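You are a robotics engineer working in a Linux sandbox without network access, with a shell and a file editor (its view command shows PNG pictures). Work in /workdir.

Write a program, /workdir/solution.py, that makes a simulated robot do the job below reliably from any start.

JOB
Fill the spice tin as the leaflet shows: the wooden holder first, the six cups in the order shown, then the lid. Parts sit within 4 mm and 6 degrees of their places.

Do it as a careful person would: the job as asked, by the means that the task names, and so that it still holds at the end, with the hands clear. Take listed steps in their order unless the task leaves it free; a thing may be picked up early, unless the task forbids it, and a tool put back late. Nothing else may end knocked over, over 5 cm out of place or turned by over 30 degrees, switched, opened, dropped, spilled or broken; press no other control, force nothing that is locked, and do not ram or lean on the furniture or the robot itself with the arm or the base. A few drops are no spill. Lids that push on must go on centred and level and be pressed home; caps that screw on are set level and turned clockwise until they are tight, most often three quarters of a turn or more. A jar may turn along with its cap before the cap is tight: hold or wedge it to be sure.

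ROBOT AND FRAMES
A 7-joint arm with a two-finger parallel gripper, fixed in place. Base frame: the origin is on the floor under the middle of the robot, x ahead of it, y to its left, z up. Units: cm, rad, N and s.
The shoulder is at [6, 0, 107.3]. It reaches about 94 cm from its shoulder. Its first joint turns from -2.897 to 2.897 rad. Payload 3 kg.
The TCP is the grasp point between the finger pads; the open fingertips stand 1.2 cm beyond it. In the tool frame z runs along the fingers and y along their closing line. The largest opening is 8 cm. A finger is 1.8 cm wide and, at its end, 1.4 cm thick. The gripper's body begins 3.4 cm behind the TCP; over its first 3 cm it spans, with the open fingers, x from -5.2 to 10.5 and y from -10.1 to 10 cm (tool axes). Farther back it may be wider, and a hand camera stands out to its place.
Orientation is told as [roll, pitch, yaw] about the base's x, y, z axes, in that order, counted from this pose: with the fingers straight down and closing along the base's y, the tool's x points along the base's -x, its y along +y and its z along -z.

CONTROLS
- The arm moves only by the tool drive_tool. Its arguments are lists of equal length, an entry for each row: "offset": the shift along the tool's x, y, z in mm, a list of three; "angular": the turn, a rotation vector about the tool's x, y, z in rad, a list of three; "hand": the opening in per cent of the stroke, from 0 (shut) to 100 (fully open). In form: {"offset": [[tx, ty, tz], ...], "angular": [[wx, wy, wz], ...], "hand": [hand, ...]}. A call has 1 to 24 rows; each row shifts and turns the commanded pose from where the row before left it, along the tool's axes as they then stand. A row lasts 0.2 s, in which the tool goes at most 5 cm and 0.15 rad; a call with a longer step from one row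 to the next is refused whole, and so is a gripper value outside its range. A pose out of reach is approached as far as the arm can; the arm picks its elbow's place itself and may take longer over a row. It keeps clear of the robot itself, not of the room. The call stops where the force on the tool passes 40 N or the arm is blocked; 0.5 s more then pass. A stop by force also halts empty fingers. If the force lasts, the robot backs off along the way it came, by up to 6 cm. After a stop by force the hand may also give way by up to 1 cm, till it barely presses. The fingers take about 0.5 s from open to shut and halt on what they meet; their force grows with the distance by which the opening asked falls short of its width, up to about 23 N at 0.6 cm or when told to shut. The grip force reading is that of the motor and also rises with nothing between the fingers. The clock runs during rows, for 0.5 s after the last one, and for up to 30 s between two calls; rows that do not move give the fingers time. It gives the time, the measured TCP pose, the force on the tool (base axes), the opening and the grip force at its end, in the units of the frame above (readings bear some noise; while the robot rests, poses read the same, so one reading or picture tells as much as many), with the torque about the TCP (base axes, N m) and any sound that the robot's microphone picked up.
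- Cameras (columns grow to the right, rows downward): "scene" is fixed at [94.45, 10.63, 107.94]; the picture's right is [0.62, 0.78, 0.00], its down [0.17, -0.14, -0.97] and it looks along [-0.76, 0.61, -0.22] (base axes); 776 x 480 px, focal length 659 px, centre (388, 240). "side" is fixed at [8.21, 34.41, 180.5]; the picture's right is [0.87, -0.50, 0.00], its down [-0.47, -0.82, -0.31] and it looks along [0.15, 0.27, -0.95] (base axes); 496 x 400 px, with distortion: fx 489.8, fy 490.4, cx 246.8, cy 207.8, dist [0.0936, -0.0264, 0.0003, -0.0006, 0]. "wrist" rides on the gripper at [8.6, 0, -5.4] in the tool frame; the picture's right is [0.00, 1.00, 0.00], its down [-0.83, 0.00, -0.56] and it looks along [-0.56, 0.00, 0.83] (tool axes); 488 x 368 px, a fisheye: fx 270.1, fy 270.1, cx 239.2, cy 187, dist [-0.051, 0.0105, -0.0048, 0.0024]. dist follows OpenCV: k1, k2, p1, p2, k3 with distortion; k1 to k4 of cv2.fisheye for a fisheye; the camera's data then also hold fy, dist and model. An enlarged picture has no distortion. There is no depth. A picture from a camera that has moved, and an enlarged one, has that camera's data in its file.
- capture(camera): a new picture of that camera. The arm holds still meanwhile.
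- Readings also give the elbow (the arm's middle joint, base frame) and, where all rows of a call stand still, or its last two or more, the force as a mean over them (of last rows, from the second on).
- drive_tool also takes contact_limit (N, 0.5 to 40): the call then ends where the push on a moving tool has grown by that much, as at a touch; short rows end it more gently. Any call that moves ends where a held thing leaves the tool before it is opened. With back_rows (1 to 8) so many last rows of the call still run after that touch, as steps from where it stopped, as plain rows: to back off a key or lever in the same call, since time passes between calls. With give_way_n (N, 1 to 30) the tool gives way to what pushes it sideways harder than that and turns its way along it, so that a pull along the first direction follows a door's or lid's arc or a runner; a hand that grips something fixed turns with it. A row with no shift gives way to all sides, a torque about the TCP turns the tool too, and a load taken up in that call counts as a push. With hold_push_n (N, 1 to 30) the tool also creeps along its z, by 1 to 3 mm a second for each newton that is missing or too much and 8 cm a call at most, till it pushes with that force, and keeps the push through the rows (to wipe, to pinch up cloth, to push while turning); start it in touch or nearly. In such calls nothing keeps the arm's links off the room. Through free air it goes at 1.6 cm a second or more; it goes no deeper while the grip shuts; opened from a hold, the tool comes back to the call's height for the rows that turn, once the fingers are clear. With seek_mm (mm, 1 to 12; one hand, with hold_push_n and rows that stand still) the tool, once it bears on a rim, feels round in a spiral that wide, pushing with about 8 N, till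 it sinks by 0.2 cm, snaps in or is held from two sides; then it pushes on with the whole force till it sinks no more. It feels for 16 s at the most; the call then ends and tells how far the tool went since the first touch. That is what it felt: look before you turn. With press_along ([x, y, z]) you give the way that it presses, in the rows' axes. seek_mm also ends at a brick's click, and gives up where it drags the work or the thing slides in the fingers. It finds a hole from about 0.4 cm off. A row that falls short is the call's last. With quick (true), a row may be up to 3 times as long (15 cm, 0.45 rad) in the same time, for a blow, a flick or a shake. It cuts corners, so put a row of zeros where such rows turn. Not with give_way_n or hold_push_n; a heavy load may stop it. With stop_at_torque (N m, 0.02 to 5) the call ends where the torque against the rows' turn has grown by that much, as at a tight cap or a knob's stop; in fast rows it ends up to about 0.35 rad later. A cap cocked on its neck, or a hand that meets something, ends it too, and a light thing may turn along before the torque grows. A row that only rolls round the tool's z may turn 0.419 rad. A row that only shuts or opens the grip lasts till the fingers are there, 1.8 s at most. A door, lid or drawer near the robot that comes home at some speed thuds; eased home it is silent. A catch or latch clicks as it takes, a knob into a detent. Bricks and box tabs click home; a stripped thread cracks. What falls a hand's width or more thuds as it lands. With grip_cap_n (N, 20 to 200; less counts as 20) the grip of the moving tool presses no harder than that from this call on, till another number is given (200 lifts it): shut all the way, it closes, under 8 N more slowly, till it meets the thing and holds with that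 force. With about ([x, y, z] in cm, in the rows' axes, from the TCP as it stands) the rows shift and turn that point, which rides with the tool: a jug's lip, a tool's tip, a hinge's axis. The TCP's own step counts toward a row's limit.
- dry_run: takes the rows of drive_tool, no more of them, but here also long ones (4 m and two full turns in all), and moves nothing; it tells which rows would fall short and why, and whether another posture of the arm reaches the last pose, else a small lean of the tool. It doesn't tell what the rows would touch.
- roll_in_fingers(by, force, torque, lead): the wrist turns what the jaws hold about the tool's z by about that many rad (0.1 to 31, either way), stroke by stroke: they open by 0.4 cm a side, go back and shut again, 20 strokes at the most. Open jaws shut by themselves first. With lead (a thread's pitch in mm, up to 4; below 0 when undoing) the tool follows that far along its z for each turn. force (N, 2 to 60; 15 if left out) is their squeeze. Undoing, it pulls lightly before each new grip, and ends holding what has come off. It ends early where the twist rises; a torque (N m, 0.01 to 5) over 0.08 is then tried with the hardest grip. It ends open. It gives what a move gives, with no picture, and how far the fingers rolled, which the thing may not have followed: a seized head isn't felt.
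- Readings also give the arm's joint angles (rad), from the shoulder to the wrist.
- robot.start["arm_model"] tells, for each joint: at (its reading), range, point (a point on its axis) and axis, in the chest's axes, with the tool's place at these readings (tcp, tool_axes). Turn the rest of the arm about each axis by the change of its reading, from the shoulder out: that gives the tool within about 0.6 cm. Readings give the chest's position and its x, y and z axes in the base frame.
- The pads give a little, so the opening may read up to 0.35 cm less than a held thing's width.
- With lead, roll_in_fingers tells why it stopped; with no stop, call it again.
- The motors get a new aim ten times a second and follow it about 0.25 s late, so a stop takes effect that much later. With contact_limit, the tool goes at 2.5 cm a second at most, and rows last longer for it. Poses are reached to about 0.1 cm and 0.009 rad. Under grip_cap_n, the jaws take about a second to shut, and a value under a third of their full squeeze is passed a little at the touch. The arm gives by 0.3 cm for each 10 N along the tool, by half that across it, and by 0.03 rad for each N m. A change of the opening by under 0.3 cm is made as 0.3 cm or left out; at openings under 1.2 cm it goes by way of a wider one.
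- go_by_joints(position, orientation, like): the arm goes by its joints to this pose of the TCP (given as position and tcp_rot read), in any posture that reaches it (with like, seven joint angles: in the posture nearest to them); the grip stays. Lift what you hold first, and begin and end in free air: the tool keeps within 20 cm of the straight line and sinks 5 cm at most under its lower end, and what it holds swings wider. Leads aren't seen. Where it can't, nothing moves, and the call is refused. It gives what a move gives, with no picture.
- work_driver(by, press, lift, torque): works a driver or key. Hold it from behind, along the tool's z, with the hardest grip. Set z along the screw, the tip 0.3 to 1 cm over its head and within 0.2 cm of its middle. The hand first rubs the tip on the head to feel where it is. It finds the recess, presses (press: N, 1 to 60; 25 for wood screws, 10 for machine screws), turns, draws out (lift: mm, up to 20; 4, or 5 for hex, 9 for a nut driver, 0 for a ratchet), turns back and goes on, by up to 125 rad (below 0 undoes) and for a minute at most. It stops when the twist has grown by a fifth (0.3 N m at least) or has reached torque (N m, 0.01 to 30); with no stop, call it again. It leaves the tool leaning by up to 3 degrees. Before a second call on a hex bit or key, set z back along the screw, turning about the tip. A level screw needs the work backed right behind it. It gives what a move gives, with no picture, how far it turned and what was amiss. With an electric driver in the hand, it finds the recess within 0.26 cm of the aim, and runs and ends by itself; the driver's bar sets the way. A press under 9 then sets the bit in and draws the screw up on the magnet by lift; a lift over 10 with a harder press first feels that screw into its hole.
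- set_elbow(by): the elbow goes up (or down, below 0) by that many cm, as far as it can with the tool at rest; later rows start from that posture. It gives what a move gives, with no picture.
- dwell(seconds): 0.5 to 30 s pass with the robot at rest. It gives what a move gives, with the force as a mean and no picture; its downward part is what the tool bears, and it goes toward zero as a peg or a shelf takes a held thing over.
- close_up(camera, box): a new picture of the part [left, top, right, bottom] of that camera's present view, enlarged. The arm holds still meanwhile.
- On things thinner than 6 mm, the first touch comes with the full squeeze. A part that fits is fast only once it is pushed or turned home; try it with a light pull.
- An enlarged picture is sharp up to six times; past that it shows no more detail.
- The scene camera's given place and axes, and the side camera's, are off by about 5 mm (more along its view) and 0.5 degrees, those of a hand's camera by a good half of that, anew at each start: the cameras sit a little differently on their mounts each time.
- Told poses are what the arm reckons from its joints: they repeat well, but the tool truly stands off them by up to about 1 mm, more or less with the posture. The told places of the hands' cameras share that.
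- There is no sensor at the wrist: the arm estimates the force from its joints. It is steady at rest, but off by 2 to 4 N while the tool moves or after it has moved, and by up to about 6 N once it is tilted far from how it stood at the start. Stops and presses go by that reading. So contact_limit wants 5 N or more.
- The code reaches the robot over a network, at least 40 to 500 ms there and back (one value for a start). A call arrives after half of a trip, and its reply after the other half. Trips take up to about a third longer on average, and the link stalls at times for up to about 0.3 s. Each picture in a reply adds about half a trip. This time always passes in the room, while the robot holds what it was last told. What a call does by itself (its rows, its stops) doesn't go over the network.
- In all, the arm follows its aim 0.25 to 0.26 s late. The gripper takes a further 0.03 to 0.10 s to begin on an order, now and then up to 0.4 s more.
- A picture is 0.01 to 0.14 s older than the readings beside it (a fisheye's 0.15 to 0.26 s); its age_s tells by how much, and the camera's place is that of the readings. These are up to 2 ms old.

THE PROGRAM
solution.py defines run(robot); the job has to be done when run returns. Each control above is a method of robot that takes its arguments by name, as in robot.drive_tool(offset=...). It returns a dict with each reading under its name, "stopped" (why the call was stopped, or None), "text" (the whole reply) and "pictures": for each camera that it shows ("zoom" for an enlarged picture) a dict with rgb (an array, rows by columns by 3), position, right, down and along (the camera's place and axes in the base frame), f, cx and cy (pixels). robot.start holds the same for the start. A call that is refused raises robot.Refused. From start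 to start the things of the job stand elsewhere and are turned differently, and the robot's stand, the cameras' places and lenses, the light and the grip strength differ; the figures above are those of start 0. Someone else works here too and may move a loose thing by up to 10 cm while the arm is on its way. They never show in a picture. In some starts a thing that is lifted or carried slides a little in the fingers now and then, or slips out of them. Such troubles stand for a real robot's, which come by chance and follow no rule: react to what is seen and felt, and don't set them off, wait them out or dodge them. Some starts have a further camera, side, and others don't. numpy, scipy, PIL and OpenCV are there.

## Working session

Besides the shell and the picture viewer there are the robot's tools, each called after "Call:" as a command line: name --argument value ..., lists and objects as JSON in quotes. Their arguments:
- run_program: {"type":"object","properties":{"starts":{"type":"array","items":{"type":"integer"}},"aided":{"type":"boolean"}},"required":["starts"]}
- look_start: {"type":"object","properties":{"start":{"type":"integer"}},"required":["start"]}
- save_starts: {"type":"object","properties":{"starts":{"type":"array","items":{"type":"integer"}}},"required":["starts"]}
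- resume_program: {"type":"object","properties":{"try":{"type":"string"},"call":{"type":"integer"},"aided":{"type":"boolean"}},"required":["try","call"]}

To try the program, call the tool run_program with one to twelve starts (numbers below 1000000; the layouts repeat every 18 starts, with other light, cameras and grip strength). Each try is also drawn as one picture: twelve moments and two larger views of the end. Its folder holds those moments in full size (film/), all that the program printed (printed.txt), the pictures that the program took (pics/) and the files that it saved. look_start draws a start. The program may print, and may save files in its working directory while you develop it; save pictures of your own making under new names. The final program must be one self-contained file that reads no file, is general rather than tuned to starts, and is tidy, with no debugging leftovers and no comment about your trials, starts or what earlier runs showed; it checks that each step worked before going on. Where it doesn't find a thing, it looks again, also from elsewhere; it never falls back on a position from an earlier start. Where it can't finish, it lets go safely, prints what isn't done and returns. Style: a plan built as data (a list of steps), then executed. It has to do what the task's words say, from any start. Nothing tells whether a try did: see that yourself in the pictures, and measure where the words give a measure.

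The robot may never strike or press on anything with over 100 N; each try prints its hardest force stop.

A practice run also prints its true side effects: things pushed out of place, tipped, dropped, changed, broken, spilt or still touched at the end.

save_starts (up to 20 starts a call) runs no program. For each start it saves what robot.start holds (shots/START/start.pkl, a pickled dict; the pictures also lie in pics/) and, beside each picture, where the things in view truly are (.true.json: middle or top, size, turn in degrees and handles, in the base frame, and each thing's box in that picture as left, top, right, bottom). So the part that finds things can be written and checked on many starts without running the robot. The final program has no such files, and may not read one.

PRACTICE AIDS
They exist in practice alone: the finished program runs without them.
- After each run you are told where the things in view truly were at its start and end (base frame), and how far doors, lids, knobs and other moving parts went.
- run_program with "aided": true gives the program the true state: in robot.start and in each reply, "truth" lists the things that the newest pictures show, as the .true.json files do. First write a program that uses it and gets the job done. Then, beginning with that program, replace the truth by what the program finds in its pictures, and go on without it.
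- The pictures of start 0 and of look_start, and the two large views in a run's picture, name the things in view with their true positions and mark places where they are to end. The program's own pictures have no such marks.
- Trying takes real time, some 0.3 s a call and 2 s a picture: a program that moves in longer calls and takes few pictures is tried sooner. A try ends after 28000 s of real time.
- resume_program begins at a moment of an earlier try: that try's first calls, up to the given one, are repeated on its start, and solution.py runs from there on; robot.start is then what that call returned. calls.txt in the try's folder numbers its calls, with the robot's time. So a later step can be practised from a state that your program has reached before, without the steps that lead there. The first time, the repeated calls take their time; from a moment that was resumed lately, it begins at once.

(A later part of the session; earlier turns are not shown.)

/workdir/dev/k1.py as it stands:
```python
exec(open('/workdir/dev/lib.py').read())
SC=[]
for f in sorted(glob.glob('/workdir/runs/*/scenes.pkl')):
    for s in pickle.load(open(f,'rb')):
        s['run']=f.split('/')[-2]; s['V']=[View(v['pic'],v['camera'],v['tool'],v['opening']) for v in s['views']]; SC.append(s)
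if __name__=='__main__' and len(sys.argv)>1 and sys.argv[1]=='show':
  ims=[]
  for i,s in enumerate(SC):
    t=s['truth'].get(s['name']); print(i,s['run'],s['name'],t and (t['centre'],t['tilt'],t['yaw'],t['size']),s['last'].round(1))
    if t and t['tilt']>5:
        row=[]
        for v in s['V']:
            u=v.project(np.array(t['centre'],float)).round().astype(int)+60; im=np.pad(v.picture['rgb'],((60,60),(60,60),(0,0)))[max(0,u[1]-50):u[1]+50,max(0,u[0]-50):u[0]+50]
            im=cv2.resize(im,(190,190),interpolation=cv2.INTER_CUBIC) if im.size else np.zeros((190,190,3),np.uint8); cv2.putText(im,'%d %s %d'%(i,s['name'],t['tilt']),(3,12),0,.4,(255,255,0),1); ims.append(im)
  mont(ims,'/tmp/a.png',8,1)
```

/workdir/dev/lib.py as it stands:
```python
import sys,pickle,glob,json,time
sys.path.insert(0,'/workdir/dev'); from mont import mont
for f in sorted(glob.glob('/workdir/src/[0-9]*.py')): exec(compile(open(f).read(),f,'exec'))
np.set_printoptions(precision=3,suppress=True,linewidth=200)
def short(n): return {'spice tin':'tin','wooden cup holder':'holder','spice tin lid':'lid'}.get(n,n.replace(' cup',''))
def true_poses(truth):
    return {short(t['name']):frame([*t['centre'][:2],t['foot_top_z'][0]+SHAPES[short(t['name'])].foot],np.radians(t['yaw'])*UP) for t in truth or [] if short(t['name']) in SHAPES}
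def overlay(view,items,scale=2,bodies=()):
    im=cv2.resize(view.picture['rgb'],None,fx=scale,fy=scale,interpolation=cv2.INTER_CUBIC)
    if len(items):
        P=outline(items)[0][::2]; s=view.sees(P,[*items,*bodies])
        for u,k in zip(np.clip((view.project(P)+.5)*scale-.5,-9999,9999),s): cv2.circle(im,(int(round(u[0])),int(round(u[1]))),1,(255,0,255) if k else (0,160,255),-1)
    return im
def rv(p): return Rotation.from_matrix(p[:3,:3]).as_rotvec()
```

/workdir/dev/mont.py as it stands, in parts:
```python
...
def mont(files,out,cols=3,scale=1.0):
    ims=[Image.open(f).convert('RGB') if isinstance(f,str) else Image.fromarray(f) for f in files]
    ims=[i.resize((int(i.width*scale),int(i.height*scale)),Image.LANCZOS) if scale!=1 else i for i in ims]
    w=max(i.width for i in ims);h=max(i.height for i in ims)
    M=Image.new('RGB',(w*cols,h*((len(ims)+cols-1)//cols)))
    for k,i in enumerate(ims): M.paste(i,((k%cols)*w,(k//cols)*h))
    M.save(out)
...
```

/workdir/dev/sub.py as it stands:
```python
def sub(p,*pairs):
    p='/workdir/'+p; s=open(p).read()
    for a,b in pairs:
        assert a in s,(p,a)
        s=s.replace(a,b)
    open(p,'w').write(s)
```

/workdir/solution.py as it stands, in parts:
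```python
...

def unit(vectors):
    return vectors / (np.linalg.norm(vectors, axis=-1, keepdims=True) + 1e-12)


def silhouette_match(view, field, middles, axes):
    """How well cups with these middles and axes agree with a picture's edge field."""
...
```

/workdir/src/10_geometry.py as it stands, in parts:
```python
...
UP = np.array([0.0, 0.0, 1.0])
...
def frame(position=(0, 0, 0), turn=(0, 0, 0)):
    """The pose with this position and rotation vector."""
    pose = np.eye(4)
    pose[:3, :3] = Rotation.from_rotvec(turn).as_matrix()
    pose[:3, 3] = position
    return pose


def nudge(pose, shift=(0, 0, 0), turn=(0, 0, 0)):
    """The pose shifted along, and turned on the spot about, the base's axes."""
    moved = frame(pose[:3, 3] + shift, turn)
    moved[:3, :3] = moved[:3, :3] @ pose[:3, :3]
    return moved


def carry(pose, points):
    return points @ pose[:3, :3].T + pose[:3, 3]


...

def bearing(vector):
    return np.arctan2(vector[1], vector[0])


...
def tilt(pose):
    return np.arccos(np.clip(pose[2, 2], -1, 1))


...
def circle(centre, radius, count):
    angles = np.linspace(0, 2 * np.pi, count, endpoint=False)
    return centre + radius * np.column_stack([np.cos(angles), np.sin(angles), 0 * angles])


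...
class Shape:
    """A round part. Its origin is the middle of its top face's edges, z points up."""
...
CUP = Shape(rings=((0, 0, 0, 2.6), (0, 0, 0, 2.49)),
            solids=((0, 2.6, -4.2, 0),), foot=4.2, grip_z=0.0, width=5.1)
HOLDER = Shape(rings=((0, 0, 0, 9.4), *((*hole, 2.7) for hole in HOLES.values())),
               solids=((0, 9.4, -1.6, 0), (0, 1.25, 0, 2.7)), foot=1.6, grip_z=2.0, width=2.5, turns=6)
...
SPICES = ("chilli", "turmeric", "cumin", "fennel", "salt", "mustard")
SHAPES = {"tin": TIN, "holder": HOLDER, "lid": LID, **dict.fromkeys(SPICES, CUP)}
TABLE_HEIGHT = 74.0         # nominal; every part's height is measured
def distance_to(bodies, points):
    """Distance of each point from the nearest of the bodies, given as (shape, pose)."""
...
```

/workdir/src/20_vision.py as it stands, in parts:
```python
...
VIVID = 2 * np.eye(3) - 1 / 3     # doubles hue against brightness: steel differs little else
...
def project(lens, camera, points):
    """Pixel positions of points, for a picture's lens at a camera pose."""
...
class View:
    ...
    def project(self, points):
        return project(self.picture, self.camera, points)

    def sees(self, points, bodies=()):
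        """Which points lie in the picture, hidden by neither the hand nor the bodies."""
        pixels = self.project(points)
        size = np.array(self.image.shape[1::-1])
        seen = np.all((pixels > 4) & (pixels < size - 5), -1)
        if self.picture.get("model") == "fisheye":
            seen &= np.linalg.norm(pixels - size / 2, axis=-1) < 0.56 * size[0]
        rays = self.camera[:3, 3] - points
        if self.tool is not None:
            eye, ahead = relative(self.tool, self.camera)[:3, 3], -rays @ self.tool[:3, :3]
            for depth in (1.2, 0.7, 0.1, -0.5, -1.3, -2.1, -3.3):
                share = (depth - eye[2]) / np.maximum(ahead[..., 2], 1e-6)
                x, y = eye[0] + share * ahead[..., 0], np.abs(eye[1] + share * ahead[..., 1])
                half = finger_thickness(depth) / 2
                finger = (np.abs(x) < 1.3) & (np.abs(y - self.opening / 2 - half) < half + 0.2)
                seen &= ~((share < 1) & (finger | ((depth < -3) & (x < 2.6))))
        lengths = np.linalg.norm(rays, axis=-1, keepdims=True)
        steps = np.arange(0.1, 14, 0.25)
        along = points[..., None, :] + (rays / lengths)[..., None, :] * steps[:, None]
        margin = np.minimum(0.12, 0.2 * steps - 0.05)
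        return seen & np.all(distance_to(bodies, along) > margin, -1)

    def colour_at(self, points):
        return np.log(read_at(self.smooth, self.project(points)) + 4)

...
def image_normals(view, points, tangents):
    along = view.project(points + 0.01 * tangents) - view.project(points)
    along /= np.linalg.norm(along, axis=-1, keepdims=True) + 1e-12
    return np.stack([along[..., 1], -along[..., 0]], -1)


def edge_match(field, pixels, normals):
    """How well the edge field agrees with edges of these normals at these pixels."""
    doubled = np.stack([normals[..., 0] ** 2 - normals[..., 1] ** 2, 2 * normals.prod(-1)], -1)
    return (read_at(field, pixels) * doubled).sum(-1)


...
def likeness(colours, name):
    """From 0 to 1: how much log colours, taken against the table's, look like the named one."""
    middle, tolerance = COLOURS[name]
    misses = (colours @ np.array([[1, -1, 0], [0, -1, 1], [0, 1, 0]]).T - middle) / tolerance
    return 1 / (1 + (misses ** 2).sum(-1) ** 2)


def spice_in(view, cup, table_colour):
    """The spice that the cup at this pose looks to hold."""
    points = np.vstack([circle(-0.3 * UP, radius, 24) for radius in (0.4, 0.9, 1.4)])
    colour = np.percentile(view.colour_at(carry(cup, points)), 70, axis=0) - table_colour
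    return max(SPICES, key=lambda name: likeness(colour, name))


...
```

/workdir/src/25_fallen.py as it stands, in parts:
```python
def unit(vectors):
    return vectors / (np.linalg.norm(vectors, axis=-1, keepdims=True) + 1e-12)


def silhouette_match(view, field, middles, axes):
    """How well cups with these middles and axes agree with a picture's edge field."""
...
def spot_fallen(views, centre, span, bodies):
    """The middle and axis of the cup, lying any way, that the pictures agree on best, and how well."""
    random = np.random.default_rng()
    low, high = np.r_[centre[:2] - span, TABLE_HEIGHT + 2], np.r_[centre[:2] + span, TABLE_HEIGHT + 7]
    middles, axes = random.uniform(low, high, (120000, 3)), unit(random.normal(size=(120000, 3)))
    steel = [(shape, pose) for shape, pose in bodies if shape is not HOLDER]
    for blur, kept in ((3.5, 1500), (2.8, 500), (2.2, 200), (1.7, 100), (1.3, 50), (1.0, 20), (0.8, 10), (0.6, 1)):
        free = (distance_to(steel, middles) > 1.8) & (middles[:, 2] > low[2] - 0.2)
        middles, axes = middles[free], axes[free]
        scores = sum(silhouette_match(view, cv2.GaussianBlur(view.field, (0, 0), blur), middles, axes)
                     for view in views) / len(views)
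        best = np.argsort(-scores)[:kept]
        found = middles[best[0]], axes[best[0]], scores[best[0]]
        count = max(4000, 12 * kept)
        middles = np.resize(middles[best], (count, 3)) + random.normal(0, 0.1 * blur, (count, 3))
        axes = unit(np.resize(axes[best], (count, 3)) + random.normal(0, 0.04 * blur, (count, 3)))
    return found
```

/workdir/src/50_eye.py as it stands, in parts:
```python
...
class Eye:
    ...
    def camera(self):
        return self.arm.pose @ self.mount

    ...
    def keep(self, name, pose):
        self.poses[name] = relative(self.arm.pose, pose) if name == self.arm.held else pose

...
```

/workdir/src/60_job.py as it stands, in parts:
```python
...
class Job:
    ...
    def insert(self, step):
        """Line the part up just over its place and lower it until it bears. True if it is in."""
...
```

View /tmp/a.png

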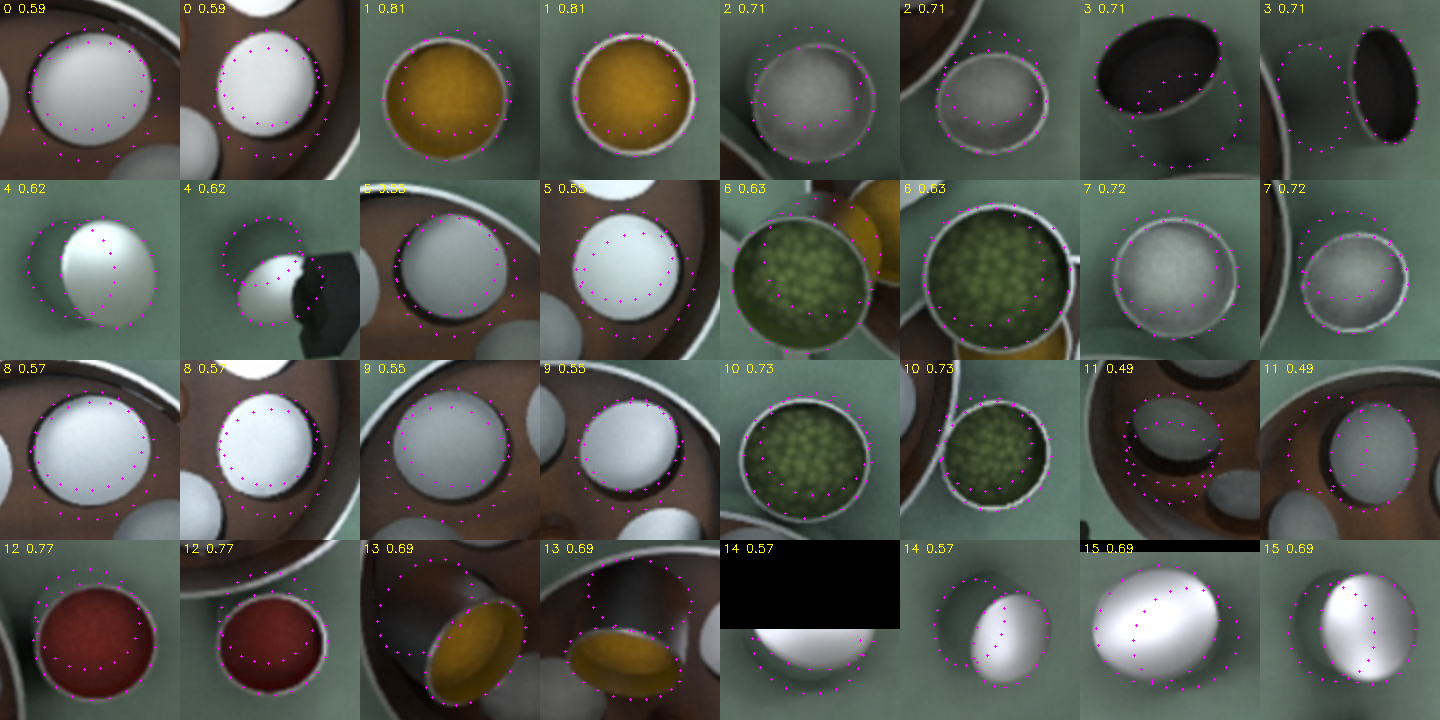

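```bash
cd /workdir && cat dev/sub.py && python - <<'E'
import sys; sys.path.insert(0,'dev')
from sub import sub
sub('src/25_fallen.py',("    steel = [(shape, pose) for shape, pose in bodies if shape is not HOLDER]\n",""),("(distance_to(steel, middles) > 1.8)","(distance_to(bodies, middles) > 1.1)"))
E
python dev/k2.py
```

```text
def sub(p,*pairs):
    p='/workdir/'+p; s=open(p).read()
    for a,b in pairs:
        assert a in s,(p,a)
        s=s.replace(a,b)
    open(p,'w').write(s)
0 chilli q 0.56 [18.3 91.1 78.5] tilt 45 (array([18.62, 22.18,  1.89]), 90) 3s
1 turmeric q 0.81 [26.7 60.1 76.2] tilt 5 (array([ 0.04, -0.07,  0.07]), 0) 2s
2 salt q 0.71 [ 5.1 61.2 76.1] tilt 8 (array([-0.16, -0.14,  0.03]), 0) 2s
3 mustard q 0.71 [15.6 56.7 76.9] tilt 50 (array([ 0.11, -0.06, -0.19]), 49) 2s
4 chilli q 0.62 [ 1.1 64.8 75.8] tilt 2 (array([ 0.02,  0.09, -0.29]), 180) 2s
5 cumin q 0.54 [26.7 72.6 79.7] tilt 40 None 2s
6 fennel q 0.72 [30.6 72.3 80.7] tilt 3 None 2s
7 salt q 0.72 [15.1 60.5 76.2] tilt 2 None 3s
8 chilli q 0.51 [11.5 64.9 77.1] tilt 21 (array([12.5 , -4.83,  0.46]), 90) 3s
9 turmeric q 0.53 [25.2 85.8 76.7] tilt 59 (array([-3.99, 22.55,  0.06]), 90) 3s
10 fennel q 0.73 [ 8.8 58.5 75.9] tilt 8 (array([-0.43, -0.17, -0.24]), 0) 2s
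11 salt q 0.46 [17.9 64.3 77.3] tilt 21 (array([ 9.07,  6.13, -2.85]), 50) 2s
12 chilli q 0.77 [11.7 73.2 76. ] tilt 4 (array([-0.04, -0.04, -0.09]), 0) 2s
13 turmeric q 0.69 [31.1 74.4 77.3] tilt 35 (array([-0.  ,  0.1 , -0.22]), 37) 3s
14 salt q 0.56 [17.6 55.9 75.8] tilt 11 (array([-0.22,  0.44, -0.28]), 180) 2s
15 mustard q 0.69 [25.6 54.2 75.8] tilt 12 (array([-0.33,  0.38, -0.27]), 180) 2s
```

View /tmp/a.png

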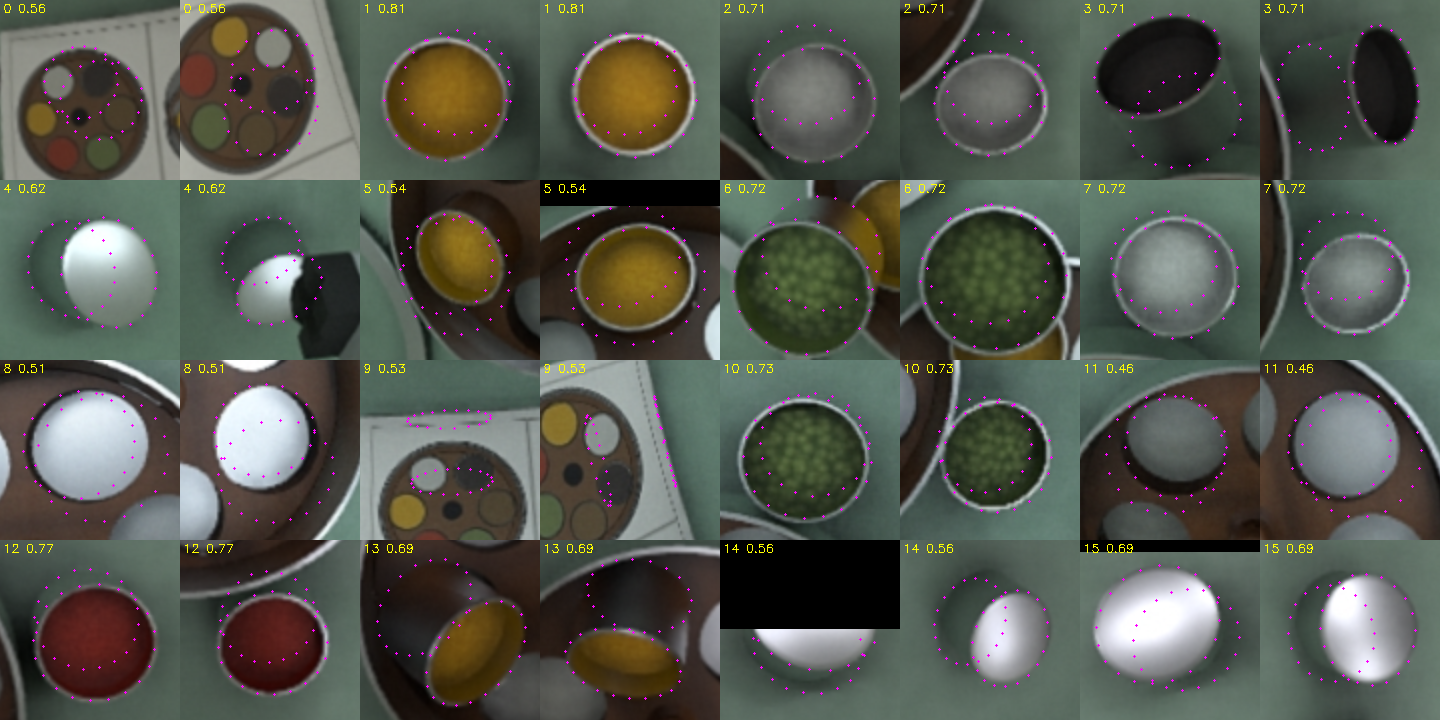

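```bash
cd /workdir && cat > dev/k3.py <<'E'
import sys; sys.argv=sys.argv[:1]+['x']+sys.argv[1:]
exec(open('/workdir/dev/k1.py').read())
ims=[]
for i in (0,8,9,11):
    s=SC[i]; t=s['truth'][s['name']]; c=np.array(t['centre'],float)
    r=np.random.default_rng(0); M=c+r.normal(0,.15,(20000,3)); A=unit(r.normal(size=(20000,3)))
    S=np.array([silhouette_match(v,cv2.GaussianBlur(v.field,(0,0),.7),M,A) for v in s['V']]); k=S[:3].mean(0).argmax(); print(i,t,S[:,k],M[k]-c,A[k])
    for v in s['V']:
        u=v.project(c).round().astype(int)+60; im=np.pad(v.picture['rgb'],((60,60),(60,60),(0,0)))[max(0,u[1]-45):u[1]+45,max(0,u[0]-45):u[0]+45]
        ims.append(cv2.resize(im,(270,270),interpolation=cv2.INTER_CUBIC))
mont(ims,'/tmp/a.png',4,1)
E
python dev/k3.py
```

```text
0 {'name': 'chilli cup', 'centre': [-0.3, 68.9, 76.6], 'size': [5.2, 5.2, 4.2], 'yaw': 95.0, 'tilt': 90, 'foot_top_z': [73.8, 79.4]} [0.364 0.461 0.435 0.569] [0.001 0.087 0.114] [-0.996 -0.085  0.031]
8 {'name': 'chilli cup', 'centre': [-1.0, 69.7, 76.6], 'size': [5.2, 5.2, 4.2], 'yaw': 94.0, 'tilt': 90, 'foot_top_z': [73.7, 79.5]} [0.384 0.397 0.442 0.478] [-0.107 -0.033 -0.017] [ 1.     0.011 -0.022]
9 {'name': 'turmeric cup', 'centre': [29.2, 63.3, 76.6], 'size': [5.2, 5.2, 4.2], 'yaw': 66.0, 'tilt': 90, 'foot_top_z': [73.8, 79.4]} [0.428 0.565 0.448 0.552] [-0.007 -0.093 -0.199] [ 0.918 -0.395  0.039]
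11 {'name': 'salt cup', 'centre': [8.8, 58.2, 80.2], 'size': [5.2, 5.2, 4.2], 'yaw': -72.0, 'tilt': 50, 'foot_top_z': [76.1, 84.3]} [0.506 0.493 0.515 0.493] [ 0.01  -0.062 -0.049] [-0.566 -0.457  0.685]
```

View /tmp/a.png

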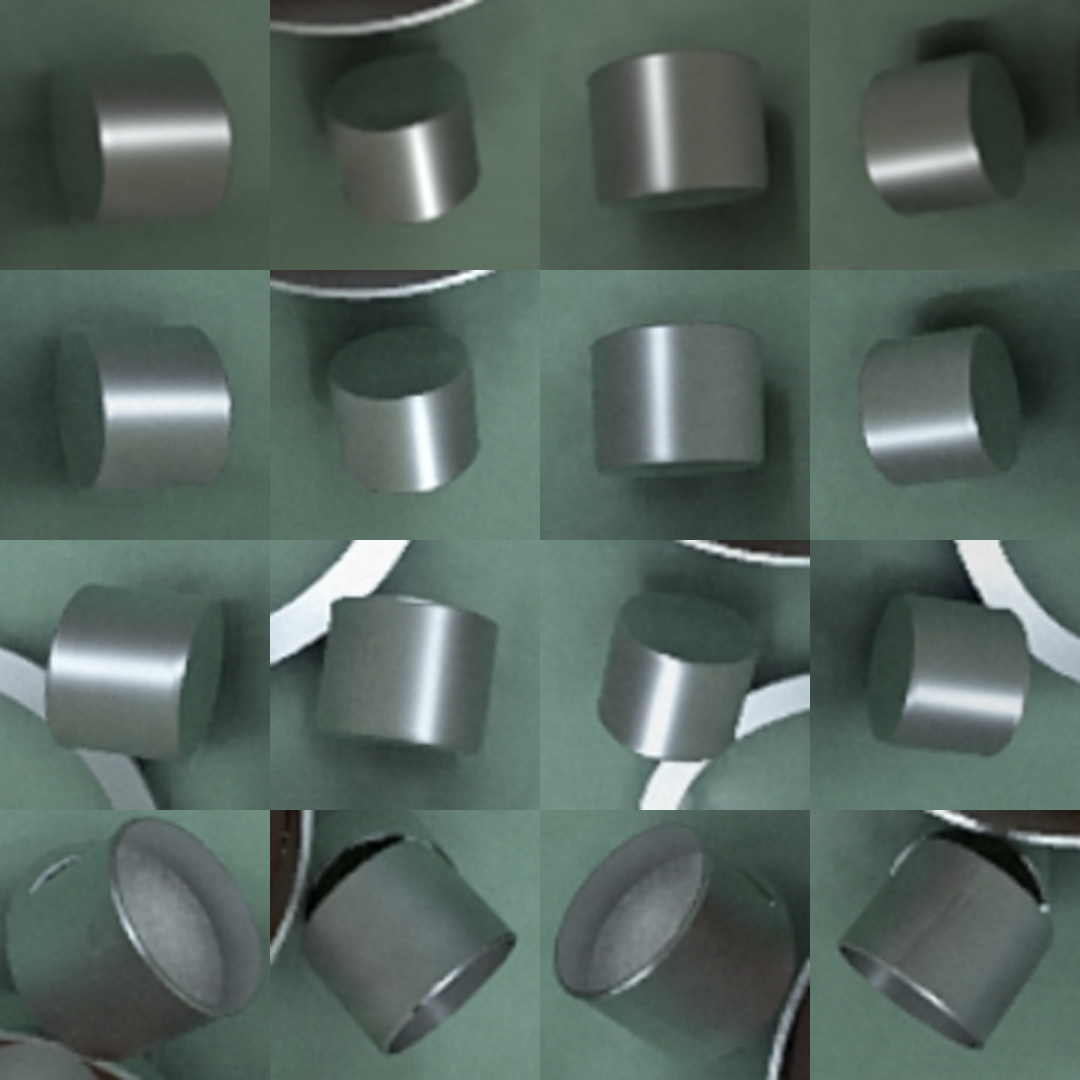

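```bash
cd /workdir && cat dev/slips.py && python dev/slips.py 2>&1 | tail -40; cat dev/sum.py
```

```text
import sys,glob,re,numpy as np
np.set_printoptions(precision=1,suppress=True)
V=lambda p,l:np.array([float(x) for x in re.search(p+r' \[(.*?)\]',l).group(1).split()])
for f in sorted(sum((glob.glob(a+'/dev.txt') for a in sys.argv[1:]),[])):
    L=open(f).read().splitlines()
    for i,l in enumerate(L):
        if l.startswith('TROUBLE it slipped'):
            p=[m for m in L[:i] if re.match(r'#\d+ pick \w+ OK',m)][-1]; n=p.split()[2]
            q=[m for m in L[i:] if re.match(r'#\d+ find\S* %s OK'%n,m)][:1]; t=[m for m in L[:i] if re.match(r'#\d+ \S* tin\S* OK',m)][-1]
            a=V('at',p); b=V('at',q[0]) if q else a*np.nan; c=V('at',t)
            print(f[5:-8],n,L[i-1].split()[1],'stop %.1f'%np.linalg.norm((V('to',L[i-1])-a)[:2]),'landed %.1f from home, %.1f from tin (home %.1f)'%(np.linalg.norm((b-a)[:2]),np.linalg.norm((b-c)[:2]),np.linalg.norm((a-c)[:2])),'z',b[2])
import sys,glob,re,numpy as np
np.set_printoptions(precision=2,suppress=True)
for f in sorted(sum((glob.glob(a+'/dev.txt') for a in sys.argv[1:]),[])):
    L=open(f).read().splitlines(); last=''
    n=sum(' mv lift' in l for l in L); fails=[l.split()[0]+' '+' '.join(l.split()[1:3])[:22]+' '+re.search(r'q \[.*?\]',l).group(0) for l in L if ' FAIL ' in l and 'survey' not in l and 'find' not in l]
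    print(f[5:-8],'lifts',n,fails)
    for i,l in enumerate(L):
        if l.startswith('TROUBLE'):
            mv=[m for m in L[max(0,i-3):i] if ' mv ' in m][-1:] or ['']
            print('    ',l[8:60],'|',re.sub(r' tw .*?(stopped in row \d+|$)',r' \1',mv[0].strip())[:80])
```

```bash
cd /workdir && python dev/slips.py 'runs/0[12]*' 2>&1 | tail -40; ls runs | sed 's/_.*//' | uniq -c | tr '\n' ' '
```

```text
010_start10 fenn bring stop 14.9 landed 7.7 from home, 24.5 from tin (home 31.9) z 78.22
010_start15 must lift stop 0.4 landed 0.1 from home, 18.8 from tin (home 18.8) z 78.29
010_start17 turm lift stop 0.1 landed 4.9 from home, 15.5 from tin (home 19.6) z 78.21
010_start17 lid bring stop 9.5 landed 5.8 from home, 19.9 from tin (home 25.1) z 74.68
010_start18 hold bring stop 9.6 landed 5.2 from home, 21.9 from tin (home 27.1) z 75.82
010_start18 chil lift stop 0.1 landed 0.3 from home, 33.3 from tin (home 33.5) z 78.35
012_start40 turm lift stop 0.1 landed 1.3 from home, 26.1 from tin (home 26.9) z 78.19
012_start40 must bring stop 3.9 landed 2.2 from home, 23.2 from tin (home 25.4) z 78.17
012_start42 lid bring stop 14.2 landed 9.2 from home, 18.3 from tin (home 27.5) z 77.38
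012_start50 chil bring stop 14.2 landed 9.4 from home, 27.3 from tin (home 36.2) z 78.16
012_start50 must lift stop 0.5 landed 2.2 from home, 18.3 from tin (home 17.0) z 78.15
012_start51 turm bring stop 5.8 landed 3.5 from home, 24.9 from tin (home 28.4) z 78.19
013_start53 fenn lift stop 0.2 landed 2.6 from home, 37.1 from tin (home 34.5) z 78.23
013_start53 fenn lift stop 0.1 landed 0.2 from home, 37.1 from tin (home 37.1) z 78.17
013_start53 salt lift stop 0.1 landed 2.8 from home, 31.5 from tin (home 29.0) z 78.21
      1 002       1 003       1 004       6 005       1 006       1 007       2 008      12 009      12 010       4 011      12 012       6 013       2 018       1 019       1 020       2 021       2 022       2 023       2 024      10 025       1 026       2 027 
```

```bash
cd /workdir && cat > dev/k4.py <<'E'
import sys; sys.argv=sys.argv[:1]+['x']+sys.argv[1:]
exec(open('/workdir/dev/k1.py').read())
def soft_field(image, blur, k):
    image = cv2.GaussianBlur(cv2.transform(image, VIVID), (0, 0), blur)
    slope = cv2.Sobel(image, -1, 1, 0) + 1j * cv2.Sobel(image, -1, 0, 1)
    power = (np.abs(slope) ** 2).sum(-1)
    grain = np.median(power[power > 0])
    field = (slope ** 2).sum(-1) / (power + k * grain + 10*k)
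    return np.dstack([field.real, field.imag]).astype(np.float32)
def masked(view, field, bodies):
    mask=np.ones(field.shape[:2],np.float32)
    for shape,pose in bodies:
        for x,y,z,r in shape.rings:
            for dz in ((0,-shape.foot) if shape is HOLDER else (0,)):
                P=carry(pose,circle(np.array([x,y,z+dz]),r,int(120*r)))
                for u in view.project(P).round().astype(int): cv2.circle(mask,tuple(u.tolist()),2,0.0,-1)
    return field*mask[...,None]
def settle(middles, axes, bodies):
    alone=distance_to(bodies,middles)>3.6
    lying=np.abs(axes[:,2])<0.85
    flat=unit(axes*np.where(lying[:,None],(1,1,0),(0,0,1)))
    axes=np.where(alone[:,None],flat,axes)
    rest=TABLE_HEIGHT+2.1*np.abs(axes[:,2])+2.6*np.hypot(axes[:,0],axes[:,1])
    middles[:,2]=np.where(alone,rest,np.maximum(middles[:,2],rest))
    return middles,axes
def search(views,fields,centre,span,bodies,keep,N=100000):
    random = np.random.default_rng()
    low, high = np.r_[centre[:2] - span, TABLE_HEIGHT + 2], np.r_[centre[:2] + span, TABLE_HEIGHT + 7]
    middles, axes = random.uniform(low, high, (N, 3)), unit(random.normal(size=(N, 3)))
    for blur, kept in ((3.0, 2000), (2.4, 600), (1.9, 200), (1.5, 100), (1.2, 50), (1.0, 20), (0.8, 10), (0.6, 1)):
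        middles,axes=settle(middles,axes,bodies)
        free = (distance_to(bodies, middles) > 1.1) & keep(middles)
        middles, axes = middles[free], axes[free]
        scores = sum(silhouette_match(view, cv2.GaussianBlur(f, (0, 0), blur), middles, axes) for view,f in zip(views,fields)) / len(views)
        best = np.argsort(-scores)[:kept]
        found = middles[best[0]], axes[best[0]], scores[best[0]]
        count = max(4000, 12 * kept)
        middles = np.resize(middles[best], (count, 3)) + random.normal(0, 0.1 * blur, (count, 3))
        axes = unit(np.resize(axes[best], (count, 3)) + random.normal(0, 0.04 * blur, (count, 3)))
    return found
if __name__=='__main__':
  k=float(sys.argv[2]); nv=int(sys.argv[3]); mask=int(sys.argv[4])
  for i,s in enumerate(SC):
    t=s['truth'].get(s['name'])
    if not t or t['tilt']<5: continue
    B=[(SHAPES[n],p) for n,p in s['poses'].items()]; c=np.array(t['centre'],float)
    oth=[np.array(o['centre'],float) for n,o in s['truth'].items() if n in SPICES and n not in s['poses'] and n!=s['name']]
    oth+=[np.array(o['truth'][o['name']]['centre'],float) for o in SC[:i] if o['run']==s['run'] and o['name'] in o['truth']]
    B+=[(Shape((),((0,2.3,-2.3,2.3),),0),frame(o)) for o in oth]
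    V=s['V'][:nv]; F=[soft_field(v.image,0.9,k) for v in V]
    if mask: F=[masked(v,f,B) for v,f in zip(V,F)]
    m,a,q=search(V,F,c,1.0,B,lambda M:np.linalg.norm(M-c,axis=1)<1.5,5000)
    m2,a2,q2=search(V,F,s['last'],18,B,lambda M:np.linalg.norm(M-c,axis=1)>3)
    m3,a3,q3=search(V,F,s['last'],18,B,lambda M:np.ones(len(M),bool))
    print(i,s['name'],t['tilt'],'true %.2f'%q,(m-c).round(2),'tilt %.0f'%np.degrees(np.arccos(abs(a[2]))),'| false %.2f'%q2,m2.round(1),'| blind %.2f'%q3,'HIT' if np.linalg.norm(m3-c)<1 else 'miss',flush=True)
E
(python dev/k4.py 6 3 1 > /tmp/o1 &  python dev/k4.py 1.5 3 1 > /tmp/o2; wait); (python dev/k4.py 1.5 3 0 > /tmp/o3 &  python dev/k4.py 1.5 4 1 > /tmp/o4; wait); tail -n 20 /tmp/o[1-4]
```

```text
==> /tmp/o1 <==
0 chilli 90 true 0.44 [-0.05  0.03 -0.  ] tilt 90 | false 0.35 [-3.4 89.5 76.1] | blind 0.44 HIT
3 mustard 49 true 0.59 [ 0.07 -0.02  0.24] tilt 50 | false 0.43 [26.3 60.1 79.6] | blind 0.59 HIT
4 chilli 180 true 0.56 [ 0.08  0.08 -0.  ] tilt 0 | false 0.34 [20.  84.8 80.6] | blind 0.56 HIT
8 chilli 90 true 0.45 [-0.07  0.01 -0.  ] tilt 90 | false 0.29 [23.3 87.6 76.1] | blind 0.45 HIT
9 turmeric 90 true 0.47 [-0.02 -0.05  0.05] tilt 89 | false 0.35 [21.5 80.2 78.6] | blind 0.47 HIT
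11 salt 50 true 0.51 [ 0.01  0.01 -0.07] tilt 49 | false 0.40 [23.1 78.9 77.9] | blind 0.52 HIT
13 turmeric 37 true 0.39 [-0.04  0.06 -0.22] tilt 40 | false 0.30 [47.7 72.6 79.8] | blind 0.39 HIT
14 salt 180 true 0.50 [ 0.01  0.09 -0.  ] tilt 0 | false 0.33 [11.8 72.8 79.5] | blind 0.50 HIT
15 mustard 180 true 0.64 [-0.08  0.04 -0.  ] tilt 0 | false 0.32 [12.2 73.1 79.6] | blind 0.64 HIT

==> /tmp/o2 <==
0 chilli 90 true 0.57 [-0.06  0.02 -0.  ] tilt 90 | false 0.38 [-3.4 89.5 76.1] | blind 0.57 HIT
3 mustard 49 true 0.65 [ 0.06 -0.06  0.24] tilt 50 | false 0.50 [26.2 60.2 79.6] | blind 0.65 HIT
4 chilli 180 true 0.67 [ 0.07  0.12 -0.  ] tilt 0 | false 0.34 [23.  85.5 77.3] | blind 0.67 HIT
8 chilli 90 true 0.57 [-0.09 -0.01 -0.  ] tilt 90 | false 0.40 [20.  81.  78.1] | blind 0.57 HIT
9 turmeric 90 true 0.56 [-0.03 -0.07  0.08] tilt 88 | false 0.38 [20.2 80.8 77.3] | blind 0.56 HIT
11 salt 50 true 0.61 [-0.03 -0.01 -0.13] tilt 48 | false 0.44 [22.5 79.4 77.3] | blind 0.61 HIT
13 turmeric 37 true 0.43 [-0.06  0.05 -0.22] tilt 40 | false 0.34 [47.9 72.6 79.6] | blind 0.43 HIT
14 salt 180 true 0.59 [ 0.   0.1 -0. ] tilt 0 | false 0.39 [30.5 85.2 77.3] | blind 0.59 HIT
15 mustard 180 true 0.74 [-0.07  0.03 -0.  ] tilt 0 | false 0.39 [18.1 57.2 79.5] | blind 0.74 HIT

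==> /tmp/o3 <==
0 chilli 90 true 0.57 [-0.06  0.02 -0.  ] tilt 90 | false 0.57 [11.9 65.  77.2] | blind 0.57 miss
3 mustard 49 true 0.72 [ 0.08 -0.05  0.24] tilt 49 | false 0.55 [12.2 64.2 77.1] | blind 0.72 HIT
4 chilli 180 true 0.67 [ 0.08  0.11 -0.  ] tilt 0 | false 0.54 [17.  67.4 77.1] | blind 0.67 HIT
8 chilli 90 true 0.57 [-0.09 -0.03 -0.  ] tilt 90 | false 0.56 [11.5 64.8 77. ] | blind 0.56 miss
9 turmeric 90 true 0.59 [-0.04 -0.08  0.06] tilt 88 | false 0.55 [12.4 64.8 77. ] | blind 0.53 miss
11 salt 50 true 0.65 [-0.04 -0.03 -0.15] tilt 48 | false 0.52 [17.9 64.4 77.1] | blind 0.53 miss
13 turmeric 37 true 0.78 [-0.01  0.08 -0.13] tilt 34 | false 0.54 [22.  69.8 77.1] | blind 0.78 HIT
14 salt 180 true 0.59 [ 0.   0.1 -0. ] tilt 0 | false 0.51 [27.6 68.6 77.1] | blind 0.59 HIT
15 mustard 180 true 0.74 [-0.07  0.03 -0.  ] tilt 0 | false 0.56 [21.5 69.2 77. ] | blind 0.74 HIT

==> /tmp/o4 <==
0 chilli 90 true 0.59 [-0.06  0.03 -0.  ] tilt 90 | false 0.34 [-8.9 86.1 76.1] | blind 0.59 HIT
3 mustard 49 true 0.62 [ 0.1  -0.01  0.24] tilt 49 | false 0.47 [26.2 60.2 79.6] | blind 0.62 HIT
4 chilli 180 true 0.63 [ 0.05  0.14 -0.  ] tilt 0 | false 0.30 [24.3 57.1 79.1] | blind 0.63 HIT
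8 chilli 90 true 0.59 [-0.12  0.03 -0.  ] tilt 90 | false 0.32 [23.4 87.9 76.1] | blind 0.59 HIT
9 turmeric 90 true 0.57 [-0.01 -0.07  0.08] tilt 88 | false 0.31 [20.1 81.  77.3] | blind 0.57 HIT
11 salt 50 true 0.61 [-0.02 -0.02 -0.22] tilt 47 | false 0.34 [22.5 79.5 77.3] | blind 0.61 HIT
13 turmeric 37 true 0.41 [-0.09  0.05 -0.23] tilt 39 | false 0.33 [20.2 58.7 77.4] | blind 0.41 HIT
14 salt 180 true 0.63 [ 0.    0.14 -0.  ] tilt 0 | false 0.34 [12.  73.3 79.5] | blind 0.63 HIT
15 mustard 180 true 0.72 [-0.07  0.07 -0.  ] tilt 0 | false 0.35 [18.1 57.2 79.5] | blind 0.72 HIT
```

```bash
cd /workdir && rm -rf old/src_v3 && cp -r src old/src_v3 && cat > src/25_fallen.py <<'E'


# ---------------------------------------------------------------- finding a cup that has tipped over

def unknown_edges(view, bodies):
    """A picture's edge field without the edges of the known bodies."""
    field = view.field.copy()
    for shape, pose in bodies:
        for x, y, z, radius in shape.rings:
            for level in (z, -shape.foot) if shape is HOLDER else (z,):
                pixels = view.project(carry(pose, circle(np.array([x, y, level]), radius, 90)))
                cv2.polylines(field, [pixels.round().astype(np.int32)], True, (0, 0), 4)
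    return field


def silhouette_match(view, field, middles, axes):
    """How well cups with these middles and axes agree with a picture's edge field."""
    spokes, half = circle(np.zeros(3), 1.0, 14), CUP.foot / 2
    front = spokes[spokes[:, 0] > 0]
    walls = [(0, side * CUP.radius, height) for side in (-1, 1) for height in (-1.4, 0, 1.4)]
    points = np.vstack([CUP.radius * spokes + half * UP, CUP.radius * front - half * UP, walls])
    tangents = np.vstack([np.cross(UP, spokes), np.cross(UP, front), [UP] * len(walls)])
    sights = view.camera[:3, 3] - middles
    nearer = axes * np.sign((axes * sights).sum(-1, keepdims=True))
    sideways = unit(np.cross(nearer, sights))
    turns = np.stack([np.cross(sideways, nearer), sideways, nearer], 1)
    points = points @ turns + middles[:, None]
    return edge_match(field, view.project(points), image_normals(view, points, tangents @ turns)).mean(-1)


def at_rest(middles, axes, bodies):
    """Cups made possible: none is inside a body, and with nothing to lean on they stand or lie."""
    room = distance_to(bodies, middles)
    alone = room > 3.6
    level = unit(axes * np.where(np.abs(axes[:, 2:]) < 0.85, (1, 1, 0), UP))
    axes = np.where(alone[:, None], level, axes)
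    lowest = TABLE_HEIGHT + CUP.foot / 2 * np.abs(axes[:, 2]) + CUP.radius * np.hypot(*axes.T[:2])
    heights = np.where(alone, lowest, np.maximum(middles[:, 2], lowest))
    return np.column_stack([middles[:, :2], heights])[room > 1.1], axes[room > 1.1]


def spot_tipped(views, centre, span, bodies):
    """The middle and axis of the cup that pictures from several sides agree on best, and how well."""
    random = np.random.default_rng()
    fields = [unknown_edges(view, bodies) for view in views]
    low, high = np.r_[centre[:2] - span, TABLE_HEIGHT + 2], np.r_[centre[:2] + span, TABLE_HEIGHT + 7]
    middles, axes = random.uniform(low, high, (100000, 3)), unit(random.normal(size=(100000, 3)))
    for blur, kept in zip(np.geomspace(3.0, 0.6, 8), np.geomspace(2000, 10, 8).astype(int)):
        middles, axes = at_rest(middles, axes, bodies)
        scores = np.mean([silhouette_match(view, cv2.GaussianBlur(field, (0, 0), blur), middles, axes)
                          for view, field in zip(views, fields)], 0)
        best = np.resize(np.argsort(-scores)[:kept], max(4000, 12 * kept))
        found = middles[best[0]], axes[best[0]], scores[best[0]]
        middles = random.normal(middles[best], 0.1 * blur)
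        axes = unit(random.normal(axes[best], 0.04 * blur))
    return found


def cup_pose(middle, axis):
    """The pose of a cup whose mouth points along the axis."""
    turn = frame(turn=bearing(axis) * UP) @ frame(turn=(0, np.arccos(np.clip(axis[2], -1, 1)), 0))
    return nudge(turn, middle + CUP.foot / 2 * axis)


def which_way_round(views, middle, axis, table_colour):
    """The pose of a tipped cup. Its bottom mirrors the table, or shines white if it is on top."""
    view, end = max(((view, end) for view in views for end in (axis, -axis)),
                    key=lambda pair: pair[1] @ unit(pair[0].camera[:3, 3] - middle))
    face = cup_pose(middle, end)
    colour = np.median(view.colour_at(carry(face, circle(np.zeros(3), 1.2, 24))), 0) - table_colour
    bottom = spice_in(view, face, table_colour) == "salt" if end[2] > 0.9 else likeness(colour, "table") > 0.5
    return cup_pose(middle, -end) if bottom else face
E
python - <<'E'
import sys; sys.path.insert(0,'dev')
from sub import sub
sub('src/10_geometry.py',('''def bearing(vector):''','''def unit(vectors):
    return vectors / (np.linalg.norm(vectors, axis=-1, keepdims=True) + 1e-12)


def bearing(vector):'''))
sub('src/20_vision.py',('''    along = view.project(points + 0.01 * tangents) - view.project(points)
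    along /= np.linalg.norm(along, axis=-1, keepdims=True) + 1e-12
''','''    along = unit(view.project(points + 0.01 * tangents) - view.project(points))
'''),('''        lengths = np.linalg.norm(rays, axis=-1, keepdims=True)
''',''),('(rays / lengths)[..., None, :]','unit(rays)[..., None, :]'))
E
cat > dev/k5.py <<'E'
import sys; sys.argv=sys.argv[:1]+['x']+sys.argv[1:]
exec(open('/workdir/dev/k1.py').read())
for i,s in enumerate(SC):
    t=s['truth'].get(s['name'])
    if not t: continue
    B=[(SHAPES[n],p) for n,p in s['poses'].items()]; c=np.array(t['centre'],float)
    oth=[np.array(o['centre'],float) for n,o in s['truth'].items() if n in SPICES and n not in s['poses'] and n!=s['name']]
    oth+=[np.array(o['truth'][o['name']]['centre'],float) for o in SC[:i] if o['run']==s['run'] and o['name'] in o['truth']]
    B+=[(Shape((),((0,2.3,-2.3,2.3),),0),frame(o)) for o in oth]
    t0=time.process_time(); m,a,q=spot_tipped(s['V'],s['last'],18,B); p=which_way_round(s['V'],m,a,s['green'])
    view, end = max(((view, end) for view in s['V'] for end in (a, -a)), key=lambda pair: pair[1] @ unit(pair[0].camera[:3, 3] - m))
    col=np.median(view.colour_at(carry(cup_pose(m,end), circle(np.zeros(3), 1.2, 24))), 0) - s['green']
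    print(i,s['name'],t['tilt'],'q %.2f'%q,(m-c).round(2),'tilt %.0f'%np.degrees(tilt(p)),p[:3,2].round(2),'table %.2f'%likeness(col,'table'),np.array([col[0]-col[1],col[2]-col[1],col[1]]).round(2),'%.1fs'%(time.process_time()-t0),flush=True)
E
python dev/k5.py
```

```text
0 chilli 90 q 0.47 [-0.04  0.04 -0.  ] tilt 90 [-1.   -0.09  0.  ] table 0.97 [-0.03 -0.02 -0.48] 3.2s
1 turmeric 0 q 0.76 [ 0.14 -0.03 -0.  ] tilt 0 [-0. -0.  1.] table 0.00 [ 0.47 -1.06 -0.12] 3.1s
2 salt 0 q 0.69 [-0.13 -0.12  0.35] tilt 172 [-0.13 -0.04 -0.99] table 0.05 [0.17 0.11 0.05] 2.9s
3 mustard 49 q 0.57 [0.08 0.02 0.24] tilt 50 [ 0.12 -0.76  0.64] table 0.02 [ 0.2   0.13 -1.34] 3.0s
4 chilli 180 q 0.53 [ 0.05  0.12 -0.  ] tilt 180 [-0. -0. -1.] table 0.03 [0.17 0.16 0.67] 3.1s
8 chilli 90 q 0.47 [-0.09  0.02 -0.  ] tilt 90 [-1.   -0.06  0.  ] table 0.99 [-0.01 -0.   -0.52] 3.2s
9 turmeric 90 q 0.48 [-0.01 -0.03  0.07] tilt 88 [ 0.9  -0.43  0.03] table 0.98 [-0.03  0.   -0.42] 3.4s
10 fennel 0 q 0.59 [-0.07 -0.1   0.06] tilt 1 [ 0.02 -0.01  1.  ] table 0.01 [ 0.04 -0.37 -0.4 ] 3.2s
11 salt 50 q 0.52 [-0.03 -0.01 -0.22] tilt 47 [-0.56 -0.48  0.68] table 0.05 [ 0.16  0.12 -0.27] 3.1s
12 chilli 0 q 0.75 [-0.02 -0.05  0.15] tilt 3 [ 0.06 -0.    1.  ] table 0.00 [ 1.14 -0.01 -1.38] 3.1s
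13 turmeric 37 q 0.36 [ 0.03  0.13 -0.25] tilt 37 [-0.46  0.39  0.79] table 0.00 [ 0.47 -1.17 -0.46] 3.5s
14 salt 180 q 0.53 [-0.01  0.13 -0.  ] tilt 0 [0. 0. 1.] table 0.01 [ 0.17  0.11 -3.42] 3.2s
15 mustard 180 q 0.63 [-0.08  0.08 -0.  ] tilt 180 [-0. -0. -1.] table 0.03 [0.16 0.16 0.72] 2.9s
```

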